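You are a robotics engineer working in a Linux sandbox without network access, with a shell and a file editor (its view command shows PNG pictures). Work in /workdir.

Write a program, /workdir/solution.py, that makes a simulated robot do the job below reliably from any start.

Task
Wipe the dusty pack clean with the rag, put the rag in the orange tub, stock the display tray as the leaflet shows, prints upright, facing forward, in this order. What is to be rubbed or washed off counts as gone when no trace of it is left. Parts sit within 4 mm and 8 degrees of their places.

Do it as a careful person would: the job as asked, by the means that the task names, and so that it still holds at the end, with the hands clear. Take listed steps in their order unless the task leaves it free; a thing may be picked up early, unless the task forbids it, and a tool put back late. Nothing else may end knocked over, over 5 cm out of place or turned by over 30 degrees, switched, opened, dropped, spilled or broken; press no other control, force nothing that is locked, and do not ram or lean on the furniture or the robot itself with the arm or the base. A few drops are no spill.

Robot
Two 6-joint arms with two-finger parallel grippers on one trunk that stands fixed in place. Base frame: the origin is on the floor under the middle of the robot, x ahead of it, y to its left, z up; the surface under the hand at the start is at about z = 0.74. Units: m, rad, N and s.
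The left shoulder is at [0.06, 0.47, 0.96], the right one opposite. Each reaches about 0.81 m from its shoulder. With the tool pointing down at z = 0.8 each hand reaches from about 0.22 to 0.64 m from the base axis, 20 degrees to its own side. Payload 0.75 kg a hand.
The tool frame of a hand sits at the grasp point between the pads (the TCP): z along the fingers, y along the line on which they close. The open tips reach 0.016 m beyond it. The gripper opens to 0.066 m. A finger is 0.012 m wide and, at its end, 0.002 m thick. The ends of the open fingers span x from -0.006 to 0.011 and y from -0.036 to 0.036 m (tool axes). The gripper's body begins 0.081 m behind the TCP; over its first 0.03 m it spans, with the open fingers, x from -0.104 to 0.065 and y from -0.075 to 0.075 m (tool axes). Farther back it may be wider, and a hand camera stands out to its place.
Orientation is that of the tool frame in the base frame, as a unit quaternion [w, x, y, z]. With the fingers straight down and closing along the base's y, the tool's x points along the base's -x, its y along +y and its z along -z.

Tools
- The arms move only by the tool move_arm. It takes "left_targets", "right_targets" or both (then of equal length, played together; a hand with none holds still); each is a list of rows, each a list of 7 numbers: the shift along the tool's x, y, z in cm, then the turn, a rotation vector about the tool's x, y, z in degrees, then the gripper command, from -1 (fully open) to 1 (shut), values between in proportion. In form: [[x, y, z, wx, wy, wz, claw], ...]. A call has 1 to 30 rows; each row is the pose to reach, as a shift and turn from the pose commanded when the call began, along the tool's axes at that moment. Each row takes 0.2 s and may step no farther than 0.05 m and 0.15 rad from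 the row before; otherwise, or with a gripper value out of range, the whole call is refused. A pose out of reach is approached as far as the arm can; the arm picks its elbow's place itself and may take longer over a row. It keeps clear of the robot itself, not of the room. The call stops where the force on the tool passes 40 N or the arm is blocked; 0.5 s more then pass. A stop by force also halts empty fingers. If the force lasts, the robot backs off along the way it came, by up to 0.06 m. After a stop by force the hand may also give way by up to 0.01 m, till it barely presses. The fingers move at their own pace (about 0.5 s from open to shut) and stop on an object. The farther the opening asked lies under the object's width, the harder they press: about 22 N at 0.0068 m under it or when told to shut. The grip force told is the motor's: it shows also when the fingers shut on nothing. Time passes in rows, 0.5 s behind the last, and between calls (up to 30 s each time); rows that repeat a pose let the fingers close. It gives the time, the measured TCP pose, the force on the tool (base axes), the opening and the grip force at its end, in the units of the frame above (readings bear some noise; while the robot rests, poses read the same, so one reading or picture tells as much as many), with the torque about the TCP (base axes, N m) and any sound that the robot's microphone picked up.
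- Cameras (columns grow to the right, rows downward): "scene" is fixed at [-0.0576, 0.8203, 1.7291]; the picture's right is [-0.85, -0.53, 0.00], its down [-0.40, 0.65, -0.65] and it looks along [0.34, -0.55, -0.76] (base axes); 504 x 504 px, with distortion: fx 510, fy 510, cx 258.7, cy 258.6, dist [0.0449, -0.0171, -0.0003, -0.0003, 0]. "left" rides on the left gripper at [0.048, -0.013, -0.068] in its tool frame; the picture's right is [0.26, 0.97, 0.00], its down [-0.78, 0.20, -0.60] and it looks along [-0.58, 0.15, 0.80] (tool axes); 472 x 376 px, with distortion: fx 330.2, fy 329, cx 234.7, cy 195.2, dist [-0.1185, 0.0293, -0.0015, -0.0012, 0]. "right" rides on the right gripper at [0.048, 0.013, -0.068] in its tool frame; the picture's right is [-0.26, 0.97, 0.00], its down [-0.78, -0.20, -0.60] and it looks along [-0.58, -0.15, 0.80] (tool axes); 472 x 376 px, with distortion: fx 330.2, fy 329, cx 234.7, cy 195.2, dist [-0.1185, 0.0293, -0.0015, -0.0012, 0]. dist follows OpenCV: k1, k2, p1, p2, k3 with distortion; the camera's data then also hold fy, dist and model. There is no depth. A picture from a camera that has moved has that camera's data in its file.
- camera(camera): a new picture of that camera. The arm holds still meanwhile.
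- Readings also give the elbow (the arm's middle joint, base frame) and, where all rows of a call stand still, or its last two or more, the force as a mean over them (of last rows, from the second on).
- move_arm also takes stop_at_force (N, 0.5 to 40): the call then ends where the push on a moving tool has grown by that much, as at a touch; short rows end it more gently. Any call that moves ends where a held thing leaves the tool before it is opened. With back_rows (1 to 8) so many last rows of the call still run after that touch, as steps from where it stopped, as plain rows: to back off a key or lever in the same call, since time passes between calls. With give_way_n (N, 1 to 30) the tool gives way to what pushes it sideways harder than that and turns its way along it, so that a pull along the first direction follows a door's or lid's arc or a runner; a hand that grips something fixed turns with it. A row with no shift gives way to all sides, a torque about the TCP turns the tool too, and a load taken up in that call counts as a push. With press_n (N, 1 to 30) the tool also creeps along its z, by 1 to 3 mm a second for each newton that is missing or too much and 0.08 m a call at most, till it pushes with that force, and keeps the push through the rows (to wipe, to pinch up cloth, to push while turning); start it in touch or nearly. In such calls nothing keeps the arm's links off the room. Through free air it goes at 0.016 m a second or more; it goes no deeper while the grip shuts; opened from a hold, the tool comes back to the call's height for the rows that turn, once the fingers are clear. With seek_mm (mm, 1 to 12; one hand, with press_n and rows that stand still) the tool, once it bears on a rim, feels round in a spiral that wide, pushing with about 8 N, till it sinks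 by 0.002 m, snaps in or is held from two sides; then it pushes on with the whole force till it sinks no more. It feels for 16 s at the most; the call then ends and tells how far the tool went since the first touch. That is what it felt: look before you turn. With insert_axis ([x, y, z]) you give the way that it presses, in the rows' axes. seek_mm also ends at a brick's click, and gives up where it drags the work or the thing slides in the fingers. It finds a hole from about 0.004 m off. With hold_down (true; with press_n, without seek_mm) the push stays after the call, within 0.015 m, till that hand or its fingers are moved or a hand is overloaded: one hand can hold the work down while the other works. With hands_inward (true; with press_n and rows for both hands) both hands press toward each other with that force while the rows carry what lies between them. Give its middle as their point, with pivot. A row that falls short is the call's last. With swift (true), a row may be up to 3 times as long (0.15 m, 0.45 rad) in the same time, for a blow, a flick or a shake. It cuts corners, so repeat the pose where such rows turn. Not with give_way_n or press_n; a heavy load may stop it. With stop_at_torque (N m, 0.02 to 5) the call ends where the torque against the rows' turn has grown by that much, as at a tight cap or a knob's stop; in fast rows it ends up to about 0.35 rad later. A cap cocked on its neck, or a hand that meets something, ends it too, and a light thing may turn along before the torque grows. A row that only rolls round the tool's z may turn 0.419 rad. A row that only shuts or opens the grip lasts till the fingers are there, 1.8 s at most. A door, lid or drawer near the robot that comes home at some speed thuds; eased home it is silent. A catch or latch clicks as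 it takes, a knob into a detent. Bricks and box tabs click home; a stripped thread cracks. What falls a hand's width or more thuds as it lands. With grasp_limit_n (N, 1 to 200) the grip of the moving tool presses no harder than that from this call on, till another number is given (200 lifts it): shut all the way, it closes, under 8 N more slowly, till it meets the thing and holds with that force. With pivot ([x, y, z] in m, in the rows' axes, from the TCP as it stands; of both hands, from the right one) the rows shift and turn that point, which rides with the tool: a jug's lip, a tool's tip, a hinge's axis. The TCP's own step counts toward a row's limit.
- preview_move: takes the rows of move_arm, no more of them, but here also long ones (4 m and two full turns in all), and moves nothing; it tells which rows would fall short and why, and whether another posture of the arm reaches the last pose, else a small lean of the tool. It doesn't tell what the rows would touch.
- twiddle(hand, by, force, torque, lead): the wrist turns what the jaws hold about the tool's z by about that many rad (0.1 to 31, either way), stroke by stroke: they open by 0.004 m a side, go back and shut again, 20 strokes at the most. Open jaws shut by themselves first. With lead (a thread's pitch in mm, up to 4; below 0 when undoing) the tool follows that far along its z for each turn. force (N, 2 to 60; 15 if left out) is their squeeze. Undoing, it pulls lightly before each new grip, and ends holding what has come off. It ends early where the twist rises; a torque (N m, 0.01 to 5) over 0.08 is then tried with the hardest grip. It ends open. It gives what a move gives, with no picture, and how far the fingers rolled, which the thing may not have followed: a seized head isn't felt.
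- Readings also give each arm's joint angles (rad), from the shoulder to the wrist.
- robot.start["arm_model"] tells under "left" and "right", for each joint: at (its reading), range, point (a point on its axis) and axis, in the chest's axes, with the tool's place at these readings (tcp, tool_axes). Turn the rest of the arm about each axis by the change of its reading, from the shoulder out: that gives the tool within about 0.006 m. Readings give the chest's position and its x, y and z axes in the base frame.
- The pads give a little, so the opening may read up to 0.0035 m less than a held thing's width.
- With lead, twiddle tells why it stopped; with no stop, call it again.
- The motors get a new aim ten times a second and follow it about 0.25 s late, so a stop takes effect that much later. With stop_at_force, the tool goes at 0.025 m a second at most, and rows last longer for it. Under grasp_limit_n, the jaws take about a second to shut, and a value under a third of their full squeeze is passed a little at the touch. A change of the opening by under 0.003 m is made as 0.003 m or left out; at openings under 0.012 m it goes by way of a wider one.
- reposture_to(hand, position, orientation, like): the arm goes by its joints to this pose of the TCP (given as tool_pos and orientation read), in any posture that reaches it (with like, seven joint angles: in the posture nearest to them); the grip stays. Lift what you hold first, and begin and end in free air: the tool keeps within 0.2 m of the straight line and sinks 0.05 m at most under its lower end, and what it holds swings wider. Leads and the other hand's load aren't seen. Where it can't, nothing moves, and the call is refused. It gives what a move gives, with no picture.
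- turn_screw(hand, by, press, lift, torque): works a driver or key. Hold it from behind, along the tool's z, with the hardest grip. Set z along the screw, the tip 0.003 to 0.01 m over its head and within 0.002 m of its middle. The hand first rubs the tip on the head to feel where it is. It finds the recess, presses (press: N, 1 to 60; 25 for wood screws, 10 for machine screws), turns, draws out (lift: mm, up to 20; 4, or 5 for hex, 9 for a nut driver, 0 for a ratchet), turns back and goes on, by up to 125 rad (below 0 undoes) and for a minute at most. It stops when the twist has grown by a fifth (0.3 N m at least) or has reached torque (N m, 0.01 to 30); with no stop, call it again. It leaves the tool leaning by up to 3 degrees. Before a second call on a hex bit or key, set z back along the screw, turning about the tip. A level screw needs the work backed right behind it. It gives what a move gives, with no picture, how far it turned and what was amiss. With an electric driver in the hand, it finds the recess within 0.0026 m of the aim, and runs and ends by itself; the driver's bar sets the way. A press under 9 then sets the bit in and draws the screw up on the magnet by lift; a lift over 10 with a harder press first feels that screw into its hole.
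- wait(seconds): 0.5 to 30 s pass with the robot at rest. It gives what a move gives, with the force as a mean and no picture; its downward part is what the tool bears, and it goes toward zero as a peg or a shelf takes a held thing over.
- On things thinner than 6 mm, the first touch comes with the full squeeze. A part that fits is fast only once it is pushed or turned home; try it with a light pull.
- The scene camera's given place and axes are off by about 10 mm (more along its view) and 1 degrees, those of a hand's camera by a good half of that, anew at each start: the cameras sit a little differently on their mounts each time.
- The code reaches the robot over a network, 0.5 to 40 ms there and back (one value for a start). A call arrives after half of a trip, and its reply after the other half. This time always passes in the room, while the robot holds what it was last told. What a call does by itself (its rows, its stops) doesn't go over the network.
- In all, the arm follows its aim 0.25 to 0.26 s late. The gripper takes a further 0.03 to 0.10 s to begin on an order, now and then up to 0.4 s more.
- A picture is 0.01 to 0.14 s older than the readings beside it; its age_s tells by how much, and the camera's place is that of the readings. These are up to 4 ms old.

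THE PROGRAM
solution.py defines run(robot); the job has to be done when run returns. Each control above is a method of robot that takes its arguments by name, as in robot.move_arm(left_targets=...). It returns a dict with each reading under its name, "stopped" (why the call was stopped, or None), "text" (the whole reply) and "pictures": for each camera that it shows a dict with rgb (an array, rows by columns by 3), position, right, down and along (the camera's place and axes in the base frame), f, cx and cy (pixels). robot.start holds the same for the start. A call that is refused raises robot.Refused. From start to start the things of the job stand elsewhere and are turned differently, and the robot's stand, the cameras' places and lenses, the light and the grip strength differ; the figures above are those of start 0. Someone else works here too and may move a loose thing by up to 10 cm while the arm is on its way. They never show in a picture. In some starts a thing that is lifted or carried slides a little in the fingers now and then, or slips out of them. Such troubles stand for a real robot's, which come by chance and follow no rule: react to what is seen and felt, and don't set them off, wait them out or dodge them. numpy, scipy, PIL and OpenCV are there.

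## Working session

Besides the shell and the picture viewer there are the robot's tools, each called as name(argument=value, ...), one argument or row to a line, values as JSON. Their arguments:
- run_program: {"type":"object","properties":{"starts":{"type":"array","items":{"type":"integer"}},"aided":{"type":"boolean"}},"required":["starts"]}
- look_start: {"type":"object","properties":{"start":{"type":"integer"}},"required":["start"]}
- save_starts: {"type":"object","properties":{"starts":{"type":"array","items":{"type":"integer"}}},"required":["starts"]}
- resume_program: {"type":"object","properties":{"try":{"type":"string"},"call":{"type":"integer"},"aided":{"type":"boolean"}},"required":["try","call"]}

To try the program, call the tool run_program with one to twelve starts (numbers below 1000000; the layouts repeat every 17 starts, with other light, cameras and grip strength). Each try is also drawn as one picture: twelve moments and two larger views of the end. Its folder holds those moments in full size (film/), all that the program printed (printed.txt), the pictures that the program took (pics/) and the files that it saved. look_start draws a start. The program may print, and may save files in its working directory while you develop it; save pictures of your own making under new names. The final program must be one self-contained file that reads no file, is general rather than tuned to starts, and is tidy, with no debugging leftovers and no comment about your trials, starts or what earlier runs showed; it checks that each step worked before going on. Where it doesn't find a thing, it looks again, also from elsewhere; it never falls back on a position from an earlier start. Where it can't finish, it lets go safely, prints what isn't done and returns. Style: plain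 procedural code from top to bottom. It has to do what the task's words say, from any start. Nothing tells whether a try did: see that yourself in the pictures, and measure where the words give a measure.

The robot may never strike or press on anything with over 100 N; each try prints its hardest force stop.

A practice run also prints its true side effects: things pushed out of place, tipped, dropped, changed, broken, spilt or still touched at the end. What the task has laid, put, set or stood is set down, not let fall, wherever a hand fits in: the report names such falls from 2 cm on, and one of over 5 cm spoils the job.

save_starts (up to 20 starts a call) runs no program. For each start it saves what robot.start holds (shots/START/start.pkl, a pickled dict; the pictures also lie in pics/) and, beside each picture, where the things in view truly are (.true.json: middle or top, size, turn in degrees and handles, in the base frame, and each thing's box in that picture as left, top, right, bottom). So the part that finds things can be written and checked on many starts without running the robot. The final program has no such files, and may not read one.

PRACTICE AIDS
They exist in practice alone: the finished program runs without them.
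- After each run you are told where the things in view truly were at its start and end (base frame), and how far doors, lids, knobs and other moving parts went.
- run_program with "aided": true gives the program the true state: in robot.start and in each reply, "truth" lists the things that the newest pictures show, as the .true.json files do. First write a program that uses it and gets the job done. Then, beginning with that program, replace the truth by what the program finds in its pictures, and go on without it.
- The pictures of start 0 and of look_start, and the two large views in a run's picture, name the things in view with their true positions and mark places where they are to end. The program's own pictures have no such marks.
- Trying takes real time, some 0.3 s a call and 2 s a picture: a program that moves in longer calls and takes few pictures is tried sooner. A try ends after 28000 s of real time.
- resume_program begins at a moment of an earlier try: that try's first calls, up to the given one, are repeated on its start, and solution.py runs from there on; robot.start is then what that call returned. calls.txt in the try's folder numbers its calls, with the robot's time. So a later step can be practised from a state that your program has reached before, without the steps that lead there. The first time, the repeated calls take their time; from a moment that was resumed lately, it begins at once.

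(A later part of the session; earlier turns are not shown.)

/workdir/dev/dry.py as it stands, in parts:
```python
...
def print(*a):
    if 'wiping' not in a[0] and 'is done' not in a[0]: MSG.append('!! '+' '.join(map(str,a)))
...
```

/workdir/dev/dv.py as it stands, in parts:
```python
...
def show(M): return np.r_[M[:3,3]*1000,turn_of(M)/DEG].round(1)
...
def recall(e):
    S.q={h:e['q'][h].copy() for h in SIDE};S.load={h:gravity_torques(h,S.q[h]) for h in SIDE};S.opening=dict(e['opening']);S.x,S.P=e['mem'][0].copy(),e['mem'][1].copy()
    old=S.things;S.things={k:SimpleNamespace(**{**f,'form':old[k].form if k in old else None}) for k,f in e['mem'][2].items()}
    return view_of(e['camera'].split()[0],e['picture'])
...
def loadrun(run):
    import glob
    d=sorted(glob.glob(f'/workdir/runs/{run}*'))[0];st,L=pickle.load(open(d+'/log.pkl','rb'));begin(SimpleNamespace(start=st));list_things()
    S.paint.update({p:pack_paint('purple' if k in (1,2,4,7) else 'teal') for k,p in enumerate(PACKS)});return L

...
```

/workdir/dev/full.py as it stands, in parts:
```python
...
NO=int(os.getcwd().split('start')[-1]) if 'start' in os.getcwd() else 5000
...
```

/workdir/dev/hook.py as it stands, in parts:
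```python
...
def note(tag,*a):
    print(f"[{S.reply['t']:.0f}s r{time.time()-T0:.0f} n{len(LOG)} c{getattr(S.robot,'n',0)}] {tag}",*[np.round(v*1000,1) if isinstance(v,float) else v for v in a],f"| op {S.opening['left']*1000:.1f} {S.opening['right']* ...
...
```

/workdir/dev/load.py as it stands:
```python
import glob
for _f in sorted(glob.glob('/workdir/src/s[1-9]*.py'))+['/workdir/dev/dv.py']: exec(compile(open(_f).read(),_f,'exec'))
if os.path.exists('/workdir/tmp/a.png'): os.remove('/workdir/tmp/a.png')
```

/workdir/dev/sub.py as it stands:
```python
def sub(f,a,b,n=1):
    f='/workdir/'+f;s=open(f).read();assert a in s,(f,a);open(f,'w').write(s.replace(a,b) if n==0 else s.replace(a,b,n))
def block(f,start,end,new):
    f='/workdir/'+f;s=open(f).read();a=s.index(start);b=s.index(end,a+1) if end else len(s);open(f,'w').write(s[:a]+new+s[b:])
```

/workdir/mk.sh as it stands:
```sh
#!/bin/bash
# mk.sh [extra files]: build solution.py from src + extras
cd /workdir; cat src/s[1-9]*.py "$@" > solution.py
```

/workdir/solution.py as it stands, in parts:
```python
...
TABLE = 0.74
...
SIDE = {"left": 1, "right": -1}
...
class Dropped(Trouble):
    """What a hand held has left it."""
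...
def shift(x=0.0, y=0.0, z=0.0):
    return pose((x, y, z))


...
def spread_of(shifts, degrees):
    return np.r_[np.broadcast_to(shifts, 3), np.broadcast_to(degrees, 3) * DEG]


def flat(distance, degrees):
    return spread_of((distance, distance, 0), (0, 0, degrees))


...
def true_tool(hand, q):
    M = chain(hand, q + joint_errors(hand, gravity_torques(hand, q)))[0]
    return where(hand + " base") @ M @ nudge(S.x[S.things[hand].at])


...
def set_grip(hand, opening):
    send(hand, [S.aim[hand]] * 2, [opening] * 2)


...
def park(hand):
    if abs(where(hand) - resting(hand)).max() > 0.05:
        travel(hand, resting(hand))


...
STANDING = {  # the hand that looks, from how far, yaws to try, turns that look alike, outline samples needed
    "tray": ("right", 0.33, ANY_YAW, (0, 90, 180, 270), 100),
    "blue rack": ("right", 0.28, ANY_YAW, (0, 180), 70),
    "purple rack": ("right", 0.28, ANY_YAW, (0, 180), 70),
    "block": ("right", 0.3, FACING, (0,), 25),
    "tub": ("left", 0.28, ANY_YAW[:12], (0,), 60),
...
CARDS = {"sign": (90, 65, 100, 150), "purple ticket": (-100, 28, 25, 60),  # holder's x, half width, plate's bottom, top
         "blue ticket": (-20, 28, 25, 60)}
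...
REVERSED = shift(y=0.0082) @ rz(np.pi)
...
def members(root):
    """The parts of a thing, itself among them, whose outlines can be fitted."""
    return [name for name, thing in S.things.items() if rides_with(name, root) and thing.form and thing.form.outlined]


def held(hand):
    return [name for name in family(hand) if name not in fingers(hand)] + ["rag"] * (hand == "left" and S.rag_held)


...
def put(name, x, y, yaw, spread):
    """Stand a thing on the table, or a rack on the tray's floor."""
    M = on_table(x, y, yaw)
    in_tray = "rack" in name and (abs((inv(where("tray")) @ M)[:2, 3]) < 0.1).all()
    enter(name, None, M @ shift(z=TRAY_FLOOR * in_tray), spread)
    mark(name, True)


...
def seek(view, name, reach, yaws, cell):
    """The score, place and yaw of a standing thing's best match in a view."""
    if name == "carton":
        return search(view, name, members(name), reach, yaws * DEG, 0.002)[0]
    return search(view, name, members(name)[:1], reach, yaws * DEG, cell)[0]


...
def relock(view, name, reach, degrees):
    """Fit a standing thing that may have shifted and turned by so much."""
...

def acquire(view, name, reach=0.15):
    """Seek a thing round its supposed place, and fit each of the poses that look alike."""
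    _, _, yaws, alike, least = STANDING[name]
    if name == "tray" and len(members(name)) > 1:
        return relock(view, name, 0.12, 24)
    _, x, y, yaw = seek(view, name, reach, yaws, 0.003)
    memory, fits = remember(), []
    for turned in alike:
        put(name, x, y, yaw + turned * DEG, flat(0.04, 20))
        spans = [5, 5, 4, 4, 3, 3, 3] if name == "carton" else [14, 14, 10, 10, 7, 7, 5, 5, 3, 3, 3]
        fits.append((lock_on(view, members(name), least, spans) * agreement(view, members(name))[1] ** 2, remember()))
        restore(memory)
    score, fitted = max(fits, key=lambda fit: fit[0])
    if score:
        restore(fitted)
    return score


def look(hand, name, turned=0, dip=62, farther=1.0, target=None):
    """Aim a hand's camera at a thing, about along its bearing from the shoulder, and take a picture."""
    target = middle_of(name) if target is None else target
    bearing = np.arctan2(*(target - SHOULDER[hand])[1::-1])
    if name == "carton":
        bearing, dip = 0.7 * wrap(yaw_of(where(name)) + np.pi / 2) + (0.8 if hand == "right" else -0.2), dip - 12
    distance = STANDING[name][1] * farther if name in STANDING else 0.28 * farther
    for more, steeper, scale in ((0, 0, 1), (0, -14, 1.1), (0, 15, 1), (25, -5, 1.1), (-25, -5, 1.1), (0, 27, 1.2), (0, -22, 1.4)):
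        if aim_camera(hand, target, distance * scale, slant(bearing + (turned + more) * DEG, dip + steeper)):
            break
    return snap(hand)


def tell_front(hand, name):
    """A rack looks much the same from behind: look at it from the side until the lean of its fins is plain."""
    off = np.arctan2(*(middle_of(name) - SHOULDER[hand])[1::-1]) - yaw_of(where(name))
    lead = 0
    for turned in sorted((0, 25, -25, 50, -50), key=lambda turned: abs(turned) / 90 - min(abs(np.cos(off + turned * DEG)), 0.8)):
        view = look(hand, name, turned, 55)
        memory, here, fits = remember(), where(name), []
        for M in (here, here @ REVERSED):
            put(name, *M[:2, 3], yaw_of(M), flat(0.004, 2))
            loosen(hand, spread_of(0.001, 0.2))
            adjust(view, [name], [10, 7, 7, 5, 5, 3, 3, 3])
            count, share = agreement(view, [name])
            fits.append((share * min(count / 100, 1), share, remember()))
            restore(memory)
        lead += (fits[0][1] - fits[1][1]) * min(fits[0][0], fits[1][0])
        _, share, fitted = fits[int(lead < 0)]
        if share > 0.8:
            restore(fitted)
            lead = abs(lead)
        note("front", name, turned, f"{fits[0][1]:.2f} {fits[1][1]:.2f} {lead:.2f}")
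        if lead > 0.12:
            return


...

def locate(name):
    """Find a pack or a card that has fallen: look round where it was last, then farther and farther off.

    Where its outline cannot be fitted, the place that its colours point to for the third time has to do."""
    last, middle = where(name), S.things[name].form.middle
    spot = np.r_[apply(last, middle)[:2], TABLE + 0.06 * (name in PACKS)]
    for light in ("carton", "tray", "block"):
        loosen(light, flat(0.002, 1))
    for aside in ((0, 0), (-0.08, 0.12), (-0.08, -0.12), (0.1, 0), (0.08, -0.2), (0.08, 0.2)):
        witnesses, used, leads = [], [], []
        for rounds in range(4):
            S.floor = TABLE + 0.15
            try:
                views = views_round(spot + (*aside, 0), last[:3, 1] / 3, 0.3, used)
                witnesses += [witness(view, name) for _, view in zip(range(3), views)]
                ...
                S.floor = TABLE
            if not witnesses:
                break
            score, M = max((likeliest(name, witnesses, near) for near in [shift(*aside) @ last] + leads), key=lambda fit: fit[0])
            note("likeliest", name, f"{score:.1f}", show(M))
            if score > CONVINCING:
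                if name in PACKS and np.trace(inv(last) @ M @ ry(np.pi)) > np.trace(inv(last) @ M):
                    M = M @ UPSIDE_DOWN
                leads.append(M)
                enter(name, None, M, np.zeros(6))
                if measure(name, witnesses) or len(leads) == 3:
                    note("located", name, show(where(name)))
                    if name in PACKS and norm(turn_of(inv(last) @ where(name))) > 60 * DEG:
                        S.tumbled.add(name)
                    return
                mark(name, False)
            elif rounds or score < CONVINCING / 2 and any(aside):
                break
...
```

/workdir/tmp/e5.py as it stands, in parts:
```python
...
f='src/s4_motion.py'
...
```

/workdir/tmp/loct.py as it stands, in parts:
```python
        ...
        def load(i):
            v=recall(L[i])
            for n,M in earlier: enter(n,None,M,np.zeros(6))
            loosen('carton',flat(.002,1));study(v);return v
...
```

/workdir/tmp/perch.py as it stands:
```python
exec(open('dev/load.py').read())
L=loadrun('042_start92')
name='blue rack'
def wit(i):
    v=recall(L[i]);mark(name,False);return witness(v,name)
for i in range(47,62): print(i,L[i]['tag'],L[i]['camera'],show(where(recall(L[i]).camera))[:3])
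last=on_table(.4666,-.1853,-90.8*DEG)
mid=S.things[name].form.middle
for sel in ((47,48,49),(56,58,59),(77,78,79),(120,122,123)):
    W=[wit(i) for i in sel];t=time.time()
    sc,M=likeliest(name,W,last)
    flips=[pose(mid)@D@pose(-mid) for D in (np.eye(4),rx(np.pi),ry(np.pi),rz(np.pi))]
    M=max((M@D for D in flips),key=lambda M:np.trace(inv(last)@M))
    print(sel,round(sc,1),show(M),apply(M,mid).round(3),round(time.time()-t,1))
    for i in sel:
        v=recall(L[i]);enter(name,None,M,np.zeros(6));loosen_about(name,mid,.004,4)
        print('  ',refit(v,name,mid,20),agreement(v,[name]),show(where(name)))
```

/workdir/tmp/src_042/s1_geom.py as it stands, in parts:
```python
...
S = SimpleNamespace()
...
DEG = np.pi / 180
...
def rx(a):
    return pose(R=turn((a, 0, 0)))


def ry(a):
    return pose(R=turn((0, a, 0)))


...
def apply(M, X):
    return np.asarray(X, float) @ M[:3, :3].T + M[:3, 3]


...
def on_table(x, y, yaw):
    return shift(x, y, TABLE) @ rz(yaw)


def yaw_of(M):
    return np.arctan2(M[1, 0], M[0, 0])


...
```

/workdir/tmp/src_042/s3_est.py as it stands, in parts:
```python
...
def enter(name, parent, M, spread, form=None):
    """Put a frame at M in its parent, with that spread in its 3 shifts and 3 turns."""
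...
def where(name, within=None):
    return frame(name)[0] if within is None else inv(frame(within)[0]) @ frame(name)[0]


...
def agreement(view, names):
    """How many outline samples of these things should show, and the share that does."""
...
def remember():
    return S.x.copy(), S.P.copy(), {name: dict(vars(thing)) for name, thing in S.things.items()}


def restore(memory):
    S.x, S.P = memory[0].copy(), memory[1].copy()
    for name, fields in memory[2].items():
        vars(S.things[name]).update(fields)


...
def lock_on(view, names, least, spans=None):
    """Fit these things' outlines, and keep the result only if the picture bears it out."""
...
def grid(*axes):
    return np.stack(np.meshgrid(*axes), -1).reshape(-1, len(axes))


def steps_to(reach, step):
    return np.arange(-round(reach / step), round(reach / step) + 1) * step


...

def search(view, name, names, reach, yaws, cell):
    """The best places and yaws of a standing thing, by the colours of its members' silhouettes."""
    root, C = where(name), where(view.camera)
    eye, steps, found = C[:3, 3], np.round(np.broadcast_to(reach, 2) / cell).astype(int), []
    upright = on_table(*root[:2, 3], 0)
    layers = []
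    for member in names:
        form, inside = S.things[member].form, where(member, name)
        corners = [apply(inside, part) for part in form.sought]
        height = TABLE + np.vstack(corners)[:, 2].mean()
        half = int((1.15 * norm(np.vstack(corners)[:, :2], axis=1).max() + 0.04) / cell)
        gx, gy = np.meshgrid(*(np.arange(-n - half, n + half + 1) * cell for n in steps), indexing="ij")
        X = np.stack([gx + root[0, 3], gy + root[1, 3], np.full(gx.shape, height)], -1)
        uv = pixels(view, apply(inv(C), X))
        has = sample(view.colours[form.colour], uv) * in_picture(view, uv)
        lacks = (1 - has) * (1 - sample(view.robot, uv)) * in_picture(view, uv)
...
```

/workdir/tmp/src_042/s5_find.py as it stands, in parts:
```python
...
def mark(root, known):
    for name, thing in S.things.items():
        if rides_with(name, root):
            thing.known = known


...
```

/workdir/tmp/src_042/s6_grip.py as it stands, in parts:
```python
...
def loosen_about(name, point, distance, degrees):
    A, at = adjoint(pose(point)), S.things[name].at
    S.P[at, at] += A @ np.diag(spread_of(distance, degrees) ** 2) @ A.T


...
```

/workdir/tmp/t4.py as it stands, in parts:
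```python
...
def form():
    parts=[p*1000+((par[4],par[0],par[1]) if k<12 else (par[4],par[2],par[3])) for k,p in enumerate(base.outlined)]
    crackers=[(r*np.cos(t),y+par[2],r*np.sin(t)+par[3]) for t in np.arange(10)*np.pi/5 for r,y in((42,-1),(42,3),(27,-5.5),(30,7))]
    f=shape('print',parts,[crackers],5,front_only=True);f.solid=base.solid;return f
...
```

```bash
cd /workdir && sed -i "s#f='/workdir/'+f;#f='/workdir/'+(f if '/' in f or '.' in f else 'src/'+f+'.py');#" dev/sub.py && python3 tmp/ed42.py && sed -i '/^for i in range(47,62)/d' tmp/perch.py && python3 tmp/perch.py
```

```text
(47, 48, 49) 30.9 [ 482.5 -216.4  763.8   -9.5   15.8  -99. ] [ 0.49 -0.22  0.79] 4.3
   False (192, np.float64(0.2916666666666667)) [ 482.5 -216.4  763.8   -9.5   15.8  -99. ]
   False (159, np.float64(0.18238993710691823)) [ 482.5 -216.4  763.8   -9.5   15.8  -99. ]
   True (167, np.float64(0.6407185628742516)) [ 488.9 -218.   765.6   -0.1    4.3 -104.2]
(56, 58, 59) 32.3 [ 476.2 -240.9  780.4  -61.6  -44.3  -95.5] [ 0.48 -0.22  0.79] 3.9
   False (263, np.float64(0.07984790874524715)) [ 476.2 -240.9  780.4  -61.6  -44.3  -95.5]
   False (180, np.float64(0.11666666666666667)) [ 476.2 -240.9  780.4  -61.6  -44.3  -95.5]
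   False (216, np.float64(0.06944444444444445)) [ 476.2 -240.9  780.4  -61.6  -44.3  -95.5]
(77, 78, 79) 33.0 [ 481.5 -222.2  764.7   -9.5   15.4 -102.8] [ 0.49 -0.23  0.79] 3.9
   True (194, np.float64(0.6494845360824743)) [ 485.  -224.2  768.4   -3.7    0.8 -104.7]
   True (130, np.float64(0.9692307692307692)) [ 482.6 -227.5  792.9    0.7   -0.5 -105.3]
   True (115, np.float64(0.6521739130434783)) [ 487.8 -226.8  784.6   -1.1    1.7 -105. ]
(120, 122, 123) 32.7 [ 477.1 -239.6  817.8  -76.6   -8.2  -21.2] [ 0.48 -0.21  0.82] 4.1
   True (236, np.float64(0.7838983050847458)) [ 491.6 -263.7  820.5  -89.6  -20.7  -13.8]
   False (115, np.float64(0.3130434782608696)) [ 477.1 -239.6  817.8  -76.6   -8.2  -21.2]
   True (167, np.float64(0.8682634730538922)) [ 461.  -229.9  826.8  -83.2    8.3  -14.2]
```

```bash
cd /workdir && cp tmp/src_042/* src/ && cat > tmp/ed42.py <<'E'
exec(open('dev/sub.py').read())
sub('s3_est','''def search(view, name, names, reach, yaws, cell):
    """The best places and yaws of a standing thing, by the colours of its members' silhouettes."""''','''def search(view, name, names, reach, yaws, cell, perch=np.eye(4)):
    """The best places and yaws of a standing thing, by its members' silhouettes; the perch raises and tilts it."""''')
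sub('s3_est','form, inside = S.things[member].form, where(member, name)','form, inside = S.things[member].form, perch @ where(member, name)')
E
python3 tmp/ed42.py; cat > tmp/perch.py <<'E'
exec(open('dev/load.py').read())
L=loadrun('042_start92')
name='blue rack'
last=on_table(.4666,-.1853,-90.8*DEG)
for i in (47,48,49,54,56,58,77,120):
    v=recall(L[i]);enter(name,None,last,np.zeros(6));mark(name,False);t=time.time()
    found=[]
    for roll,pitch,rise in grid((0,-16,16,-32,32),(0,-16,16),(0,.018,.036,.055)):
        perch=rx(pitch*DEG)@ry(roll*DEG);perch[2,3]=rise-apply(perch,S.things[name].form.skin)[:,2].min()
        score,x,y,yaw=search(v,name,[name],0.09,yaw_of(last)+steps_to(45,7.5)*DEG,0.004,perch)[0]
        found.append((score,on_table(x,y,yaw)@perch))
    found.sort(key=lambda f:-f[0]);t1=time.time()-t
    mem=remember();fits=[]
    for score,M in found[:10]:
        enter(name,None,M,np.zeros(6));loosen_about(name,S.things[name].form.middle,.01,8)
        r=lock_on(v,[name],70,[14,14,10,10,7,7,5,5,3,3,3]);fits.append((round(r*agreement(v,[name])[1]**2),round(agreement(v,[name])[1],2),show(where(name))));restore(mem)
    print(i,round(t1,1),round(time.time()-t,1),round(found[0][0],2),show(found[0][1]),[f[0] for f in fits],max(fits,key=lambda f:f[0])[1:])
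E
python3 tmp/perch.py
```

```text
47 1.4 2.2 0.82 [ 478.6 -197.3  765.4   29.4   22.3 -102.7] [0, 0, 0, 45, 133, 77, 45, 0, 0, 0] (np.float64(0.9), array([ 480.1, -221.8,  790.8,    3. ,    3.6, -105.3]))
48 1.4 2.3 0.89 [ 530.6 -237.3  763.6  -11.9   13.7  -97.6] [0, 0, 132, 0, 0, 132, 132, 0, 0, 0] (np.float64(1.0), array([ 478.8, -226.3,  794.7,   -0.4,   -0.1, -105.2]))
49 1.4 2.3 0.62 [ 506.6 -201.3  740.     0.     0.   -98.3] [0, 152, 56, 152, 49, 34, 0, 152, 55, 152] (np.float64(0.98), array([ 479.3, -226. ,  794.8,   -0.4,   -0.1, -105.2]))
54 1.4 2.4 0.9 [ 502.6 -221.3  758.     0.     0.  -105.8] [153, 136, 0, 0, 78, 66, 151, 155, 154, 67] (np.float64(0.93), array([ 479.7, -225.4,  793.6,    0.2,   -0.6, -105.4]))
56 1.4 2.4 0.84 [ 494.6 -209.3  753.2   14.8   11.2 -105. ] [81, 174, 50, 0, 73, 46, 173, 70, 174, 173] (np.float64(0.98), array([ 478.5, -225.5,  794.7,    0.1,    0.1, -105.1]))
58 1.4 2.3 0.92 [ 490.6 -233.3  776.     0.     0.  -105.8] [88, 87, 54, 87, 44, 81, 90, 81, 88, 0] (np.float64(0.97), array([ 477.7, -226.1,  795. ,    0.3,   -0.7, -105.2]))
77 1.4 2.4 0.84 [ 486.6 -213.3  771.2   14.8   11.2 -105. ] [166, 0, 67, 52, 56, 165, 51, 169, 60, 39] (np.float64(0.97), array([ 478.1, -225.9,  794.8,   -0. ,   -0.1, -105.1]))
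120 1.4 2.4 0.88 [ 502.6 -217.3  758.     0.     0.  -105.8] [0, 0, 0, 0, 0, 0, 164, 0, 58, 0] (np.float64(0.96), array([ 478.6, -225.9,  794.4,    0.1,   -0.3, -105.1]))
```

```bash
cd /workdir && cat > tmp/ed42.py <<'E'
exec(open('dev/sub.py').read())
block('s5_find','def acquire(','def look(','''def perches(view, name):
    """The likeliest poses of a rack that rests raised or tilted, on the tray's rim or on some other thing."""
    found, yaws = [], yaw_of(where(name)) + steps_to(45, 7.5) * DEG
    for roll, pitch, rise in grid(steps_to(48, 16), steps_to(32, 16), (0, 0.018, 0.036, 0.055)):
        perch = rx(pitch * DEG) @ ry(roll * DEG)
        perch[2, 3] = rise - apply(perch, S.things[name].form.skin)[:, 2].min()
        if perch[2, 3] < 0.075:
            score, x, y, yaw = search(view, name, [name], 0.09, yaws, 0.004, perch)[0]
            found.append((score, on_table(x, y, yaw) @ perch))
    return [M for _, M in sorted(found, key=lambda entry: -entry[0])[:40]]


def acquire(view, name, reach=0.15):
    """Seek a thing round its supposed place, and fit each of the poses that look alike."""
    _, _, yaws, alike, least = STANDING[name]
    if name == "tray" and len(members(name)) > 1:
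        return relock(view, name, 0.12, 24)
    _, x, y, yaw = seek(view, name, reach, yaws, 0.003)
    memory, fits = remember(), []

    def try_fit(weight):
        spans = [5, 5, 4, 4, 3, 3, 3] if name == "carton" else [14, 14, 10, 10, 7, 7, 5, 5, 3, 3, 3]
        score, share = lock_on(view, members(name), least, spans), agreement(view, members(name))[1]
        fits.append((weight * score * share ** 2, share * (score > 0), remember()))
        restore(memory)

    for turned in alike:
        put(name, x, y, yaw + turned * DEG, flat(0.04, 20))
        try_fit(1)
    if "rack" in name and name in S.home and max(share for _, share, _ in fits) < 0.85:
        for M in perches(view, name):
            enter(name, None, M, np.zeros(6))
            loosen_about(name, S.things[name].form.middle, 0.01, 8)
            try_fit(0.8)
    score, _, fitted = max(fits, key=lambda fit: fit[0])
    if score:
        restore(fitted)
    return score


''')
sub('s5_find','''        for M in (here, here @ REVERSED):
            put(name, *M[:2, 3], yaw_of(M), flat(0.004, 2))
''','''        for M in (here, here @ REVERSED):
            enter(name, None, M, spread_of(0.004, 2) if here[2, 3] > TABLE + 0.005 else flat(0.004, 2))
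''')
sub('s7z_loose','''                leads.append(M)
''','''                if name in CARDS and M[2, 2] < -0.98:  # a card does not stand on its head: its stem is hidden in a holder
                    M = M @ shift(z=sum(CARDS[name][2:]) / 1000) @ ry(np.pi)
                leads.append(M)
''')
sub('s9_run','''            locate(name)


''','''            locate(name)
    for hand in SIDE:
        if not held(hand):
            park(hand)


''')
E
python3 tmp/ed42.py; cat > tmp/perch.py <<'E'
exec(open('dev/load.py').read())
L=loadrun('042_start92')
name='blue rack';S.home={name:1}
last=on_table(.4666,-.1853,-90.8*DEG)
for i in (47,48,49,54,56,58,77,120):
    v=recall(L[i]);enter(name,None,last,np.zeros(6));mark(name,False);t=time.time()
    print(i,acquire(v,name),agreement(v,[name]),show(where(name)),round(time.time()-t,1))
E
python3 tmp/perch.py
cat > dev/x5.py <<'E'

# dev experiment: let racks fall in mid carry, and let the program recover
import random
random.seed(NO)
ARMED=[0];DONE={}
_seize=seize
def seize(name,hand,G,deg):
    _seize(name,hand,G,deg)
    if 'rack' in name and DONE.get(name,0)<1: ARMED[0]=2
_follow=follow
def follow(hand,path,opening=None):
    if ARMED[0] and held(hand):
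        ARMED[0]-=1
        if not ARMED[0]:
            name=held(hand)[0];T=where('tray')[:2,3];M=where(name,hand)
            d=[norm((true_tool(hand,q)@M)[:2,3]-T) for q in path];near=[k for k in range(len(path)) if d[k]<.2]
            if not near: return _follow(hand,path,opening)
            n=random.choice(near)+1;DONE[name]=1
            _follow(hand,path[:n],opening);note('release',name,n,len(path))
            try: set_grip(hand,S.wide[hand])
            except Trouble: pass
            S.robot.wait(seconds=1)
            for t in S.robot.camera(camera='scene').get('truth',[]):
                if t['name']==name: print('FELL',name,t['centre'],t['yaw'],t.get('tilt'))
            raise Dropped(hand)
    _follow(hand,path,opening)
def stock_pack(*a): raise Done
E
./mk.sh dev/dv.py dev/hook.py dev/full.py dev/x5.py; python3 -m py_compile solution.py
```

```text
47 106.14662098298678 (184, np.float64(0.8967391304347826)) [ 480.1 -221.8  790.8    3.     3.6 -105.3] 5.7
48 105.60000000000001 (132, np.float64(1.0)) [ 478.8 -226.3  794.7   -0.4   -0.1 -105.2] 5.0
49 121.73332818949886 (161, np.float64(0.9813664596273292)) [ 479.3 -226.   794.8   -0.4   -0.1 -105.2] 5.1
54 123.67538170554536 (191, np.float64(0.9319371727748691)) [ 479.7 -225.4  793.6    0.2   -0.6 -105.4] 5.1
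56 139.40497167302578 (186, np.float64(0.978494623655914)) [ 478.5 -225.5  794.7    0.1    0.1 -105.1] 5.2
58 74.49631670237731 (99, np.float64(0.9797979797979798)) [ 478.5 -226.9  795.     0.4   -0.5 -105.2] 5.0
77 134.8595213319459 (186, np.float64(0.967741935483871)) [ 478.1 -225.9  794.8   -0.    -0.1 -105.1] 5.0
120 131.03102551984878 (184, np.float64(0.9619565217391305)) [ 478.6 -225.9  794.4    0.1   -0.3 -105.1] 5.2
```

run_program(
  starts=[110,111,113,115,117,119,121,124],
  aided=true,
)

```text
start 110: the program ran to its end; ended at 248 s after 153 calls; force stops 0; side effects: none; picture: runs/043_start110/film.png
truly, at the start (base frame, m): rag middle [0.332, 0.112, 0.752], its own corners [[0.418, 0.166, 0.747], [0.359, 0.109, 0.743], [0.275, 0.022, 0.743], [0.288, 0.169, 0.743]], 50% lying open; dusty pack middle [0.52, 0.106, 0.804], turned -86.0 degrees; tub top [0.354, 0.311, 0.744], turned -100.0 degrees; display tray middle [0.504, -0.098, 0.767], turned -98.0 degrees; purple rack middle [0.566, -0.537, 0.767], turned -49.0 degrees; new sweet cracker pack middle [0.549, 0.208, 0.804], turned -86.0 degrees; new sweet cracker pack middle [0.585, 0.21, 0.804], turned -86.0 degrees; new sweet cracker pack middle [0.628, 0.113, 0.804], turned -86.0 degrees; purple price ticket middle [0.348, -0.325, 0.785], turned -103.0 degrees; blue rack middle [0.555, -0.351, 0.767], turned -87.0 degrees; new salted cracker pack middle [0.513, 0.205, 0.804], turned -86.0 degrees; new salted cracker pack middle [0.556, 0.108, 0.804], turned -86.0 degrees; new salted cracker pack middle [0.592, 0.111, 0.804], turned -86.0 degrees; new salted cracker pack middle [0.621, 0.213, 0.804], turned -86.0 degrees; blue price ticket middle [0.329, -0.403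, 0.785], turned -103.0 degrees; red sign middle [0.306, -0.511, 0.83], turned -103.0 degrees
truly, at the end (base frame, m): rag middle [0.332, 0.112, 0.752], its own corners [[0.418, 0.166, 0.747], [0.359, 0.109, 0.743], [0.275, 0.022, 0.743], [0.288, 0.169, 0.743]], 50% lying open; dusty pack middle [0.52, 0.106, 0.804], turned -86.0 degrees; display tray middle [0.503, -0.1, 0.767], turned -98.0 degrees; purple rack middle [0.509, -0.047, 0.77], turned -98.0 degrees; new sweet cracker pack middle [0.549, 0.208, 0.804], turned -86.0 degrees; new sweet cracker pack middle [0.585, 0.21, 0.804], turned -86.0 degrees; new sweet cracker pack middle [0.628, 0.113, 0.804], turned -86.0 degrees; purple price ticket middle [0.348, -0.325, 0.785], turned -103.0 degrees; blue rack middle [0.494, -0.15, 0.77], turned -98.0 degrees; new salted cracker pack middle [0.513, 0.205, 0.804], turned -86.0 degrees; new salted cracker pack middle [0.556, 0.108, 0.804], turned -86.0 degrees; new salted cracker pack middle [0.592, 0.111, 0.804], turned -86.0 degrees; new salted cracker pack middle [0.621, 0.213, 0.804], turned -86.0 degrees; blue price ticket middle [0.329, -0.403, 0.785], turned -103.0 degrees; red sign middle [0.306, -0.511, 0.83], turned -103.0 degrees; ticket block middle [0.325, -0.423, 0.757], turned -103.0 degrees
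n32 FELL purple rack [0.511, -0.112, 0.804] -86.0 12
n32 set_rack: Dropped: right
n50 FELL blue rack [0.494, -0.15, 0.77] -98.0 0
n50 set_rack: Dropped: right
pa? ra1.9 pa? pa? pa? ti? ra2.3 pa? pa? pa? pa? ti? si?

start 111: the program ran to its end; ended at 243 s after 168 calls; force stops 0; side effects: none; picture: runs/043_start111/film.png
truly, at the start (base frame, m): rag middle [0.282, 0.062, 0.752], its own corners [[0.368, 0.116, 0.747], [0.309, 0.059, 0.743], [0.225, -0.028, 0.743], [0.238, 0.119, 0.743]], 50% lying open; dusty pack middle [0.469, 0.073, 0.804], turned -90.0 degrees; tub top [0.295, 0.272, 0.744], turned -95.0 degrees; display tray middle [0.359, -0.154, 0.767], turned -179.0 degrees; purple rack middle [0.476, -0.597, 0.767], turned 52.0 degrees; new sweet cracker pack middle [0.505, 0.173, 0.804], turned -90.0 degrees; new sweet cracker pack middle [0.541, 0.173, 0.804], turned -90.0 degrees; new sweet cracker pack middle [0.577, 0.072, 0.804], turned -90.0 degrees; purple price ticket middle [0.25, -0.342, 0.785], turned -84.0 degrees; blue rack middle [0.467, -0.422, 0.767], turned 84.0 degrees; new salted cracker pack middle [0.469, 0.173, 0.804], turned -90.0 degrees; new salted cracker pack middle [0.505, 0.073, 0.804], turned -90.0 degrees; new salted cracker pack middle [0.541, 0.073, 0.804], turned -90.0 degrees; new salted cracker pack middle [0.577, 0.172, 0.804], turned -90.0 degrees; blue price ticket middle [0.259, -0.421, 0.785], turned -84.0 degrees; red sign middle [0.272, -0.531, 0.83], turned -84.0 degrees
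truly, at the end (base frame, m): rag middle [0.282, 0.062, 0.752], its own corners [[0.368, 0.116, 0.747], [0.309, 0.059, 0.743], [0.225, -0.028, 0.743], [0.238, 0.119, 0.743]], 50% lying open; dusty pack middle [0.469, 0.073, 0.804], turned -90.0 degrees; display tray middle [0.359, -0.153, 0.767], turned -179.0 degrees; purple rack middle [0.412, -0.15, 0.77], turned -179.0 degrees; new sweet cracker pack middle [0.505, 0.173, 0.804], turned -90.0 degrees; new sweet cracker pack middle [0.541, 0.173, 0.804], turned -90.0 degrees; new sweet cracker pack middle [0.577, 0.072, 0.804], turned -90.0 degrees; purple price ticket middle [0.25, -0.342, 0.785], turned -84.0 degrees; blue rack middle [0.307, -0.154, 0.77], turned -179.0 degrees; new salted cracker pack middle [0.469, 0.173, 0.804], turned -90.0 degrees; new salted cracker pack middle [0.505, 0.073, 0.804], turned -90.0 degrees; new salted cracker pack middle [0.541, 0.073, 0.804], turned -90.0 degrees; new salted cracker pack middle [0.577, 0.172, 0.804], turned -90.0 degrees; blue price ticket middle [0.258, -0.421, 0.785], turned -84.0 degrees; red sign middle [0.272, -0.531, 0.83], turned -84.0 degrees; ticket block middle [0.26, -0.441, 0.757], turned -84.0 degrees
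n32 FELL purple rack [0.421, -0.307, 0.803] 174.0 25
n32 set_rack: Dropped: right
n49 FELL blue rack [0.346, -0.385, 0.767] 178.0 0
n49 set_rack: Dropped: right
pa? ra2.3 pa? pa? pa? ti? ra0.1 pa? pa? pa? pa? ti? si?

start 113: the program ran to its end; ended at 226 s after 125 calls; force stops 0; side effects: none; picture: runs/043_start113/film.png
truly, at the start (base frame, m): rag middle [0.382, 0.212, 0.752], its own corners [[0.468, 0.266, 0.747], [0.409, 0.209, 0.743], [0.325, 0.122, 0.743], [0.338, 0.269, 0.743]], 50% lying open; dusty pack middle [0.565, 0.222, 0.804], turned -85.0 degrees; tub top [0.414, 0.431, 0.744], turned -93.0 degrees; display tray middle [0.56, -0.012, 0.767], turned -90.0 degrees; purple rack middle [0.637, -0.413, 0.767], turned -27.0 degrees; new sweet cracker pack middle [0.593, 0.325, 0.804], turned -85.0 degrees; new sweet cracker pack middle [0.629, 0.327, 0.804], turned -85.0 degrees; new sweet cracker pack middle [0.673, 0.231, 0.804], turned -85.0 degrees; purple price ticket middle [0.38, -0.226, 0.785], turned -80.0 degrees; blue rack middle [0.659, -0.233, 0.767], turned -102.0 degrees; new salted cracker pack middle [0.557, 0.322, 0.804], turned -85.0 degrees; new salted cracker pack middle [0.601, 0.225, 0.804], turned -85.0 degrees; new salted cracker pack middle [0.637, 0.228, 0.804], turned -85.0 degrees; new salted cracker pack middle [0.665, 0.33, 0.804], turned -85.0 degrees; blue price ticket middle [0.394, -0.304, 0.785], turned -80.0 degrees; red sign middle [0.415, -0.412, 0.83], turned -80.0 degrees
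truly, at the end (base frame, m): rag middle [0.382, 0.212, 0.752], its own corners [[0.468, 0.266, 0.747], [0.409, 0.209, 0.743], [0.325, 0.122, 0.743], [0.338, 0.269, 0.743]], 50% lying open; dusty pack middle [0.565, 0.222, 0.804], turned -85.0 degrees; tub top [0.414, 0.431, 0.744], turned -93.0 degrees; display tray middle [0.5, -0.001, 0.767], turned -119.0 degrees; purple rack middle [0.645, -0.107, 0.796], turned -49.0 degrees; new sweet cracker pack middle [0.593, 0.325, 0.804], turned -85.0 degrees; new sweet cracker pack middle [0.629, 0.327, 0.804], turned -85.0 degrees; new sweet cracker pack middle [0.673, 0.231, 0.804], turned -85.0 degrees; purple price ticket middle [0.38, -0.226, 0.785], turned -80.0 degrees; blue rack middle [0.66, -0.235, 0.767], turned -102.0 degrees; new salted cracker pack middle [0.557, 0.322, 0.804], turned -85.0 degrees; new salted cracker pack middle [0.601, 0.225, 0.804], turned -85.0 degrees; new salted cracker pack middle [0.637, 0.228, 0.804], turned -85.0 degrees; new salted cracker pack middle [0.665, 0.33, 0.804], turned -85.0 degrees; blue price ticket middle [0.394, -0.304, 0.785], turned -80.0 degrees; red sign middle [0.415, -0.412, 0.83], turned -80.0 degrees
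n41 FELL purple rack [0.645, -0.107, 0.796] -49.0 21
n41 set_rack: Dropped: right
n44 set_rack: Trouble: there is no room to drag the purple rack
n45 set_rack: Trouble: there is no room to drag the purple rack
n46 set_rack: Trouble: there is no room to drag the purple rack
n47 set_rack: Trouble: there is no room to drag the purple rack
n47 Not done: set the purple rack, set the blue rack, stock purple pack 1, stock purple pack 2, stock purple pack 3, stock purple pack 4, stock blue pack 1, stock blue pack 2, stock blue pack 3, put the carton back, stock blue pack 4, plug in the sign, put the tray back, plug in the purple ticket, plug in the blue ticket
pa? ra? pa? pa? pa? ti? ra? pa? pa? pa? pa? ti? si?

start 115: the program ran to its end; ended at 521 s after 270 calls; force stops 0; side effects: none; picture: runs/043_start115/film.png
truly, at the start (base frame, m): rag middle [0.332, 0.112, 0.752], its own corners [[0.418, 0.166, 0.747], [0.359, 0.109, 0.743], [0.275, 0.022, 0.743], [0.288, 0.169, 0.743]], 50% lying open; dusty pack middle [0.513, 0.148, 0.804], turned -93.0 degrees; tub top [0.35, 0.269, 0.744], turned -89.0 degrees; display tray middle [0.439, -0.092, 0.767], turned -90.0 degrees; purple rack middle [0.606, -0.473, 0.767], turned 118.0 degrees; new sweet cracker pack middle [0.555, 0.246, 0.804], turned -93.0 degrees; new sweet cracker pack middle [0.591, 0.244, 0.804], turned -93.0 degrees; new sweet cracker pack middle [0.621, 0.142, 0.804], turned -93.0 degrees; purple price ticket middle [0.337, -0.298, 0.785], turned -76.0 degrees; blue rack middle [0.55, -0.295, 0.767], turned -95.0 degrees; new salted cracker pack middle [0.519, 0.248, 0.804], turned -93.0 degrees; new salted cracker pack middle [0.549, 0.146, 0.804], turned -93.0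 degrees; new salted cracker pack middle [0.585, 0.144, 0.804], turned -93.0 degrees; new salted cracker pack middle [0.627, 0.242, 0.804], turned -93.0 degrees; blue price ticket middle [0.357, -0.376, 0.785], turned -76.0 degrees; red sign middle [0.387, -0.482, 0.83], turned -76.0 degrees
truly, at the end (base frame, m): rag middle [0.332, 0.112, 0.752], its own corners [[0.418, 0.166, 0.747], [0.359, 0.109, 0.743], [0.275, 0.022, 0.743], [0.288, 0.169, 0.743]], 50% lying open; dusty pack middle [0.513, 0.148, 0.804], turned -93.0 degrees; display tray middle [0.439, -0.091, 0.767], turned -91.0 degrees; purple rack middle [0.44, -0.039, 0.77], turned -91.0 degrees; new sweet cracker pack middle [0.555, 0.246, 0.804], turned -93.0 degrees; new sweet cracker pack middle [0.591, 0.244, 0.804], turned -93.0 degrees; new sweet cracker pack middle [0.621, 0.142, 0.804], turned -93.0 degrees; purple price ticket middle [0.337, -0.298, 0.785], turned -76.0 degrees; blue rack middle [0.486, -0.311, 0.788], turned 80.0 degrees; new salted cracker pack middle [0.519, 0.248, 0.804], turned -93.0 degrees; new salted cracker pack middle [0.549, 0.146, 0.804], turned -93.0 degrees; new salted cracker pack middle [0.585, 0.144, 0.804], turned -93.0 degrees; new salted cracker pack middle [0.627, 0.242, 0.804], turned -93.0 degrees; blue price ticket middle [0.357, -0.376, 0.785], turned -76.0 degrees; red sign middle [0.387, -0.482, 0.83], turned -76.0 degrees; ticket block middle [0.362, -0.395, 0.757], turned -76.0 degrees
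n33 FELL purple rack [0.531, -0.15, 0.822] -8.0 0
n33 set_rack: Dropped: right
n50 FELL blue rack [0.486, -0.311, 0.788] 80.0 90
n50 set_rack: Dropped: right
n66 set_rack: Moved: blue rack
n81 set_rack: Moved: blue rack
n95 set_rack: Moved: blue rack
n115 set_rack: Moved: blue rack
n115 Not done: set the blue rack, stock purple pack 1, stock purple pack 2, stock purple pack 3, stock purple pack 4, stock blue pack 1, stock blue pack 2, stock blue pack 3, put the carton back, stock blue pack 4, plug in the sign, put the tray back, plug in the purple ticket, plug in the blue ticket
pa? ra0.1 pa? pa? pa? ti? ra? pa? pa? pa? pa? ti? si?

start 117: the program ran to its end; ended at 288 s after 193 calls; force stops 0; side effects: none; picture: runs/043_start117/film.png
truly, at the start (base frame, m): rag middle [0.382, 0.062, 0.752], its own corners [[0.468, 0.116, 0.747], [0.409, 0.059, 0.743], [0.325, -0.028, 0.743], [0.338, 0.119, 0.743]], 50% lying open; dusty pack middle [0.559, 0.105, 0.804], turned -91.0 degrees; tub top [0.407, 0.267, 0.744], turned -86.0 degrees; display tray middle [0.56, -0.18, 0.767], turned -91.0 degrees; purple rack middle [0.68, -0.495, 0.767], turned 95.0 degrees; new sweet cracker pack middle [0.596, 0.204, 0.804], turned -91.0 degrees; new sweet cracker pack middle [0.632, 0.204, 0.804], turned -91.0 degrees; new sweet cracker pack middle [0.667, 0.104, 0.804], turned -91.0 degrees; purple price ticket middle [0.357, -0.372, 0.785], turned -70.0 degrees; blue rack middle [0.572, -0.37, 0.767], turned -90.0 degrees; new salted cracker pack middle [0.56, 0.205, 0.804], turned -91.0 degrees; new salted cracker pack middle [0.595, 0.104, 0.804], turned -91.0 degrees; new salted cracker pack middle [0.631, 0.104, 0.804], turned -91.0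 degrees; new salted cracker pack middle [0.668, 0.204, 0.804], turned -91.0 degrees; blue price ticket middle [0.384, -0.447, 0.785], turned -70.0 degrees; red sign middle [0.423, -0.55, 0.83], turned -70.0 degrees
truly, at the end (base frame, m): rag middle [0.382, 0.062, 0.752], its own corners [[0.468, 0.116, 0.747], [0.409, 0.059, 0.743], [0.325, -0.028, 0.743], [0.338, 0.119, 0.743]], 50% lying open; dusty pack middle [0.559, 0.105, 0.804], turned -91.0 degrees; tub top [0.407, 0.267, 0.744], turned -86.0 degrees; display tray middle [0.54, -0.158, 0.767], turned -109.0 degrees; purple rack middle [0.556, -0.108, 0.77], turned -109.0 degrees; new sweet cracker pack middle [0.596, 0.204, 0.804], turned -91.0 degrees; new sweet cracker pack middle [0.632, 0.204, 0.804], turned -91.0 degrees; new sweet cracker pack middle [0.667, 0.104, 0.804], turned -91.0 degrees; purple price ticket middle [0.357, -0.372, 0.785], turned -70.0 degrees; blue rack middle [0.521, -0.207, 0.77], turned -109.0 degrees; new salted cracker pack middle [0.56, 0.205, 0.804], turned -91.0 degrees; new salted cracker pack middle [0.595, 0.104, 0.804], turned -91.0 degrees; new salted cracker pack middle [0.631, 0.104, 0.804], turned -91.0 degrees; new salted cracker pack middle [0.668, 0.204, 0.804], turned -91.0 degrees; blue price ticket middle [0.384, -0.447, 0.785], turned -70.0 degrees; red sign middle [0.423, -0.55, 0.83], turned -70.0 degrees
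n36 FELL purple rack [0.612, -0.271, 0.822] -48.0 0
n36 set_rack: Dropped: right
n53 FELL blue rack [0.576, -0.357, 0.767] -112.0 0
n53 set_rack: Dropped: right
pa? ra1.2 pa? pa? pa? ti? ra2.1 pa? pa? pa? pa? ti? si?

start 119: the program ran to its end; ended at 578 s after 295 calls; force stops 0; side effects: none; picture: runs/043_start119/film.png
truly, at the start (base frame, m): rag middle [0.282, 0.112, 0.752], its own corners [[0.368, 0.166, 0.747], [0.309, 0.109, 0.743], [0.225, 0.022, 0.743], [0.238, 0.169, 0.743]], 50% lying open; dusty pack middle [0.465, 0.125, 0.804], turned -88.0 degrees; tub top [0.311, 0.27, 0.744], turned -92.0 degrees; display tray middle [0.436, -0.084, 0.767], turned -83.0 degrees; purple rack middle [0.474, -0.574, 0.767], turned -155.0 degrees; new sweet cracker pack middle [0.497, 0.227, 0.804], turned -88.0 degrees; new sweet cracker pack middle [0.533, 0.228, 0.804], turned -88.0 degrees; new sweet cracker pack middle [0.573, 0.13, 0.804], turned -88.0 degrees; purple price ticket middle [0.318, -0.274, 0.785], turned -104.0 degrees; blue rack middle [0.49, -0.313, 0.767], turned -105.0 degrees; new salted cracker pack middle [0.461, 0.225, 0.804], turned -88.0 degrees; new salted cracker pack middle [0.501, 0.127, 0.804], turned -88.0 degrees; new salted cracker pack middle [0.537, 0.128, 0.804], turned -88.0 degrees; new salted cracker pack middle [0.569, 0.23, 0.804], turned -88.0 degrees; blue price ticket middle [0.299, -0.352, 0.785], turned -104.0 degrees; red sign middle [0.274, -0.459, 0.83], turned -104.0 degrees
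truly, at the end (base frame, m): rag middle [0.282, 0.112, 0.752], its own corners [[0.368, 0.166, 0.747], [0.309, 0.109, 0.743], [0.225, 0.022, 0.743], [0.238, 0.169, 0.743]], 50% lying open; dusty pack middle [0.465, 0.125, 0.804], turned -88.0 degrees; tub top [0.311, 0.27, 0.744], turned -92.0 degrees; display tray middle [0.436, -0.084, 0.767], turned -83.0 degrees; purple rack middle [0.428, -0.032, 0.77], turned -83.0 degrees; new sweet cracker pack middle [0.497, 0.227, 0.804], turned -88.0 degrees; new sweet cracker pack middle [0.533, 0.228, 0.804], turned -88.0 degrees; new sweet cracker pack middle [0.573, 0.13, 0.804], turned -88.0 degrees; purple price ticket middle [0.318, -0.274, 0.785], turned -104.0 degrees; blue rack middle [0.473, -0.277, 0.788], turned 108.0 degrees; new salted cracker pack middle [0.461, 0.225, 0.804], turned -88.0 degrees; new salted cracker pack middle [0.501, 0.127, 0.804], turned -88.0 degrees; new salted cracker pack middle [0.537, 0.128, 0.804], turned -88.0 degrees; new salted cracker pack middle [0.569, 0.23, 0.804], turned -88.0 degrees; blue price ticket middle [0.299, -0.352, 0.785], turned -104.0 degrees; red sign middle [0.274, -0.459, 0.83], turned -104.0 degrees
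n33 FELL purple rack [0.49, -0.134, 0.808] -90.0 18
n33 set_rack: Dropped: right
n51 FELL blue rack [0.473, -0.277, 0.788] 108.0 90
n51 set_rack: Dropped: right
n73 set_rack: Moved: blue rack
n91 set_rack: Moved: blue rack
n109 set_rack: Moved: blue rack
n127 set_rack: Moved: blue rack
n127 Not done: set the blue rack, stock purple pack 1, stock purple pack 2, stock purple pack 3, stock purple pack 4, stock blue pack 1, stock blue pack 2, stock blue pack 3, put the carton back, stock blue pack 4, plug in the sign, put the tray back, plug in the purple ticket, plug in the blue ticket
pa? ra1.7 pa? pa? pa? ti? ra? pa? pa? pa? pa? ti? si?

start 121: the program ran to its end; ended at 298 s after 190 calls; force stops 0; side effects: none; picture: runs/043_start121/film.png
truly, at the start (base frame, m): rag middle [0.282, 0.162, 0.752], its own corners [[0.368, 0.216, 0.747], [0.309, 0.159, 0.743], [0.225, 0.072, 0.743], [0.238, 0.219, 0.743]], 50% lying open; dusty pack middle [0.456, 0.17, 0.804], turned -91.0 degrees; tub top [0.306, 0.318, 0.744], turned -86.0 degrees; display tray middle [0.444, -0.036, 0.767], turned -98.0 degrees; purple rack middle [0.551, -0.495, 0.767], turned -155.0 degrees; new sweet cracker pack middle [0.494, 0.27, 0.804], turned -91.0 degrees; new sweet cracker pack middle [0.53, 0.27, 0.804], turned -91.0 degrees; new sweet cracker pack middle [0.564, 0.169, 0.804], turned -91.0 degrees; purple price ticket middle [0.259, -0.274, 0.785], turned -86.0 degrees; blue rack middle [0.485, -0.248, 0.767], turned -87.0 degrees; new salted cracker pack middle [0.458, 0.27, 0.804], turned -91.0 degrees; new salted cracker pack middle [0.492, 0.17, 0.804], turned -91.0 degrees; new salted cracker pack middle [0.528, 0.17, 0.804], turned -91.0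 degrees; new salted cracker pack middle [0.566, 0.269, 0.804], turned -91.0 degrees; blue price ticket middle [0.265, -0.353, 0.785], turned -86.0 degrees; red sign middle [0.275, -0.463, 0.83], turned -86.0 degrees
truly, at the end (base frame, m): rag middle [0.282, 0.162, 0.752], its own corners [[0.368, 0.216, 0.747], [0.309, 0.159, 0.743], [0.225, 0.072, 0.743], [0.238, 0.219, 0.743]], 50% lying open; dusty pack middle [0.456, 0.17, 0.804], turned -91.0 degrees; display tray middle [0.444, -0.037, 0.767], turned -99.0 degrees; purple rack middle [0.45, 0.016, 0.77], turned -99.0 degrees; new sweet cracker pack middle [0.53, 0.27, 0.804], turned -91.0 degrees; new sweet cracker pack middle [0.564, 0.169, 0.804], turned -91.0 degrees; purple price ticket middle [0.259, -0.274, 0.785], turned -86.0 degrees; blue rack middle [0.436, -0.089, 0.77], turned -99.0 degrees; new salted cracker pack middle [0.458, 0.27, 0.804], turned -91.0 degrees; new salted cracker pack middle [0.492, 0.17, 0.804], turned -91.0 degrees; new salted cracker pack middle [0.528, 0.17, 0.804], turned -91.0 degrees; new salted cracker pack middle [0.566, 0.269, 0.804], turned -91.0 degrees; blue price ticket middle [0.265, -0.353, 0.785], turned -86.0 degrees; red sign middle [0.275, -0.463, 0.83], turned -86.0 degrees; leaflet middle [0.73, 0.042, 0.873], turned -85.0 degrees; delivery insert middle [0.502, 0.22, 0.767], turned -91.0 degrees
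n32 FELL purple rack [0.557, -0.144, 0.822] -116.0 15
n32 set_rack: Dropped: right
n49 FELL blue rack [0.458, -0.255, 0.788] 79.0 90
n49 set_rack: Dropped: right
pa? ra2.7(-1-2+0/-0/0) pa? pa? ti? ra0.7 pa? pa? pa? pa? ti? si?

start 124: the program ran to its end; ended at 260 s after 164 calls; force stops 0; side effects: none; picture: runs/043_start124/film.png
truly, at the start (base frame, m): rag middle [0.382, 0.212, 0.752], its own corners [[0.468, 0.266, 0.747], [0.409, 0.209, 0.743], [0.325, 0.122, 0.743], [0.338, 0.269, 0.743]], 50% lying open; dusty pack middle [0.551, 0.223, 0.804], turned -90.0 degrees; tub top [0.402, 0.399, 0.744], turned -99.0 degrees; display tray middle [0.517, 0.011, 0.767], turned -82.0 degrees; purple rack middle [0.593, -0.416, 0.767], turned 168.0 degrees; new sweet cracker pack middle [0.588, 0.322, 0.804], turned -90.0 degrees; new sweet cracker pack middle [0.624, 0.322, 0.804], turned -90.0 degrees; new sweet cracker pack middle [0.659, 0.222, 0.804], turned -90.0 degrees; purple price ticket middle [0.354, -0.227, 0.785], turned -78.0 degrees; blue rack middle [0.604, -0.222, 0.767], turned -98.0 degrees; new salted cracker pack middle [0.552, 0.323, 0.804], turned -90.0 degrees; new salted cracker pack middle [0.587, 0.222, 0.804], turned -90.0 degrees; new salted cracker pack middle [0.623, 0.222, 0.804], turned -90.0 degrees; new salted cracker pack middle [0.66, 0.322, 0.804], turned -90.0 degrees; blue price ticket middle [0.371, -0.305, 0.785], turned -78.0 degrees; orange tub middle [0.402, 0.399, 0.76], turned -99.0 degrees
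truly, at the end (base frame, m): rag middle [0.382, 0.212, 0.752], its own corners [[0.468, 0.266, 0.747], [0.409, 0.209, 0.743], [0.325, 0.122, 0.743], [0.338, 0.269, 0.743]], 50% lying open; dusty pack middle [0.551, 0.223, 0.804], turned -90.0 degrees; tub top [0.402, 0.399, 0.744], turned -99.0 degrees; display tray middle [0.486, 0.013, 0.767], turned -115.0 degrees; purple rack middle [0.508, 0.06, 0.77], turned -115.0 degrees; new sweet cracker pack middle [0.588, 0.322, 0.804], turned -90.0 degrees; new sweet cracker pack middle [0.624, 0.322, 0.804], turned -90.0 degrees; new sweet cracker pack middle [0.659, 0.222, 0.804], turned -90.0 degrees; purple price ticket middle [0.354, -0.227, 0.785], turned -78.0 degrees; blue rack middle [0.464, -0.034, 0.77], turned -115.0 degrees; new salted cracker pack middle [0.552, 0.323, 0.804], turned -90.0 degrees; new salted cracker pack middle [0.587, 0.222, 0.804], turned -90.0 degrees; new salted cracker pack middle [0.623, 0.222, 0.804], turned -90.0 degrees; new salted cracker pack middle [0.66, 0.322, 0.804], turned -90.0 degrees; blue price ticket middle [0.371, -0.305, 0.785], turned -78.0 degrees; red sign middle [0.397, -0.412, 0.83], turned -78.0 degrees
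n39 FELL purple rack [0.508, 0.009, 0.805] -127.0 13
n39 set_rack: Dropped: right
n56 FELL blue rack [0.464, -0.034, 0.77] -115.0 0
n56 set_rack: Dropped: right
pa? ra0.1 pa? pa? pa? ti? ra0.1 pa? pa? pa? pa? ti? si?
```

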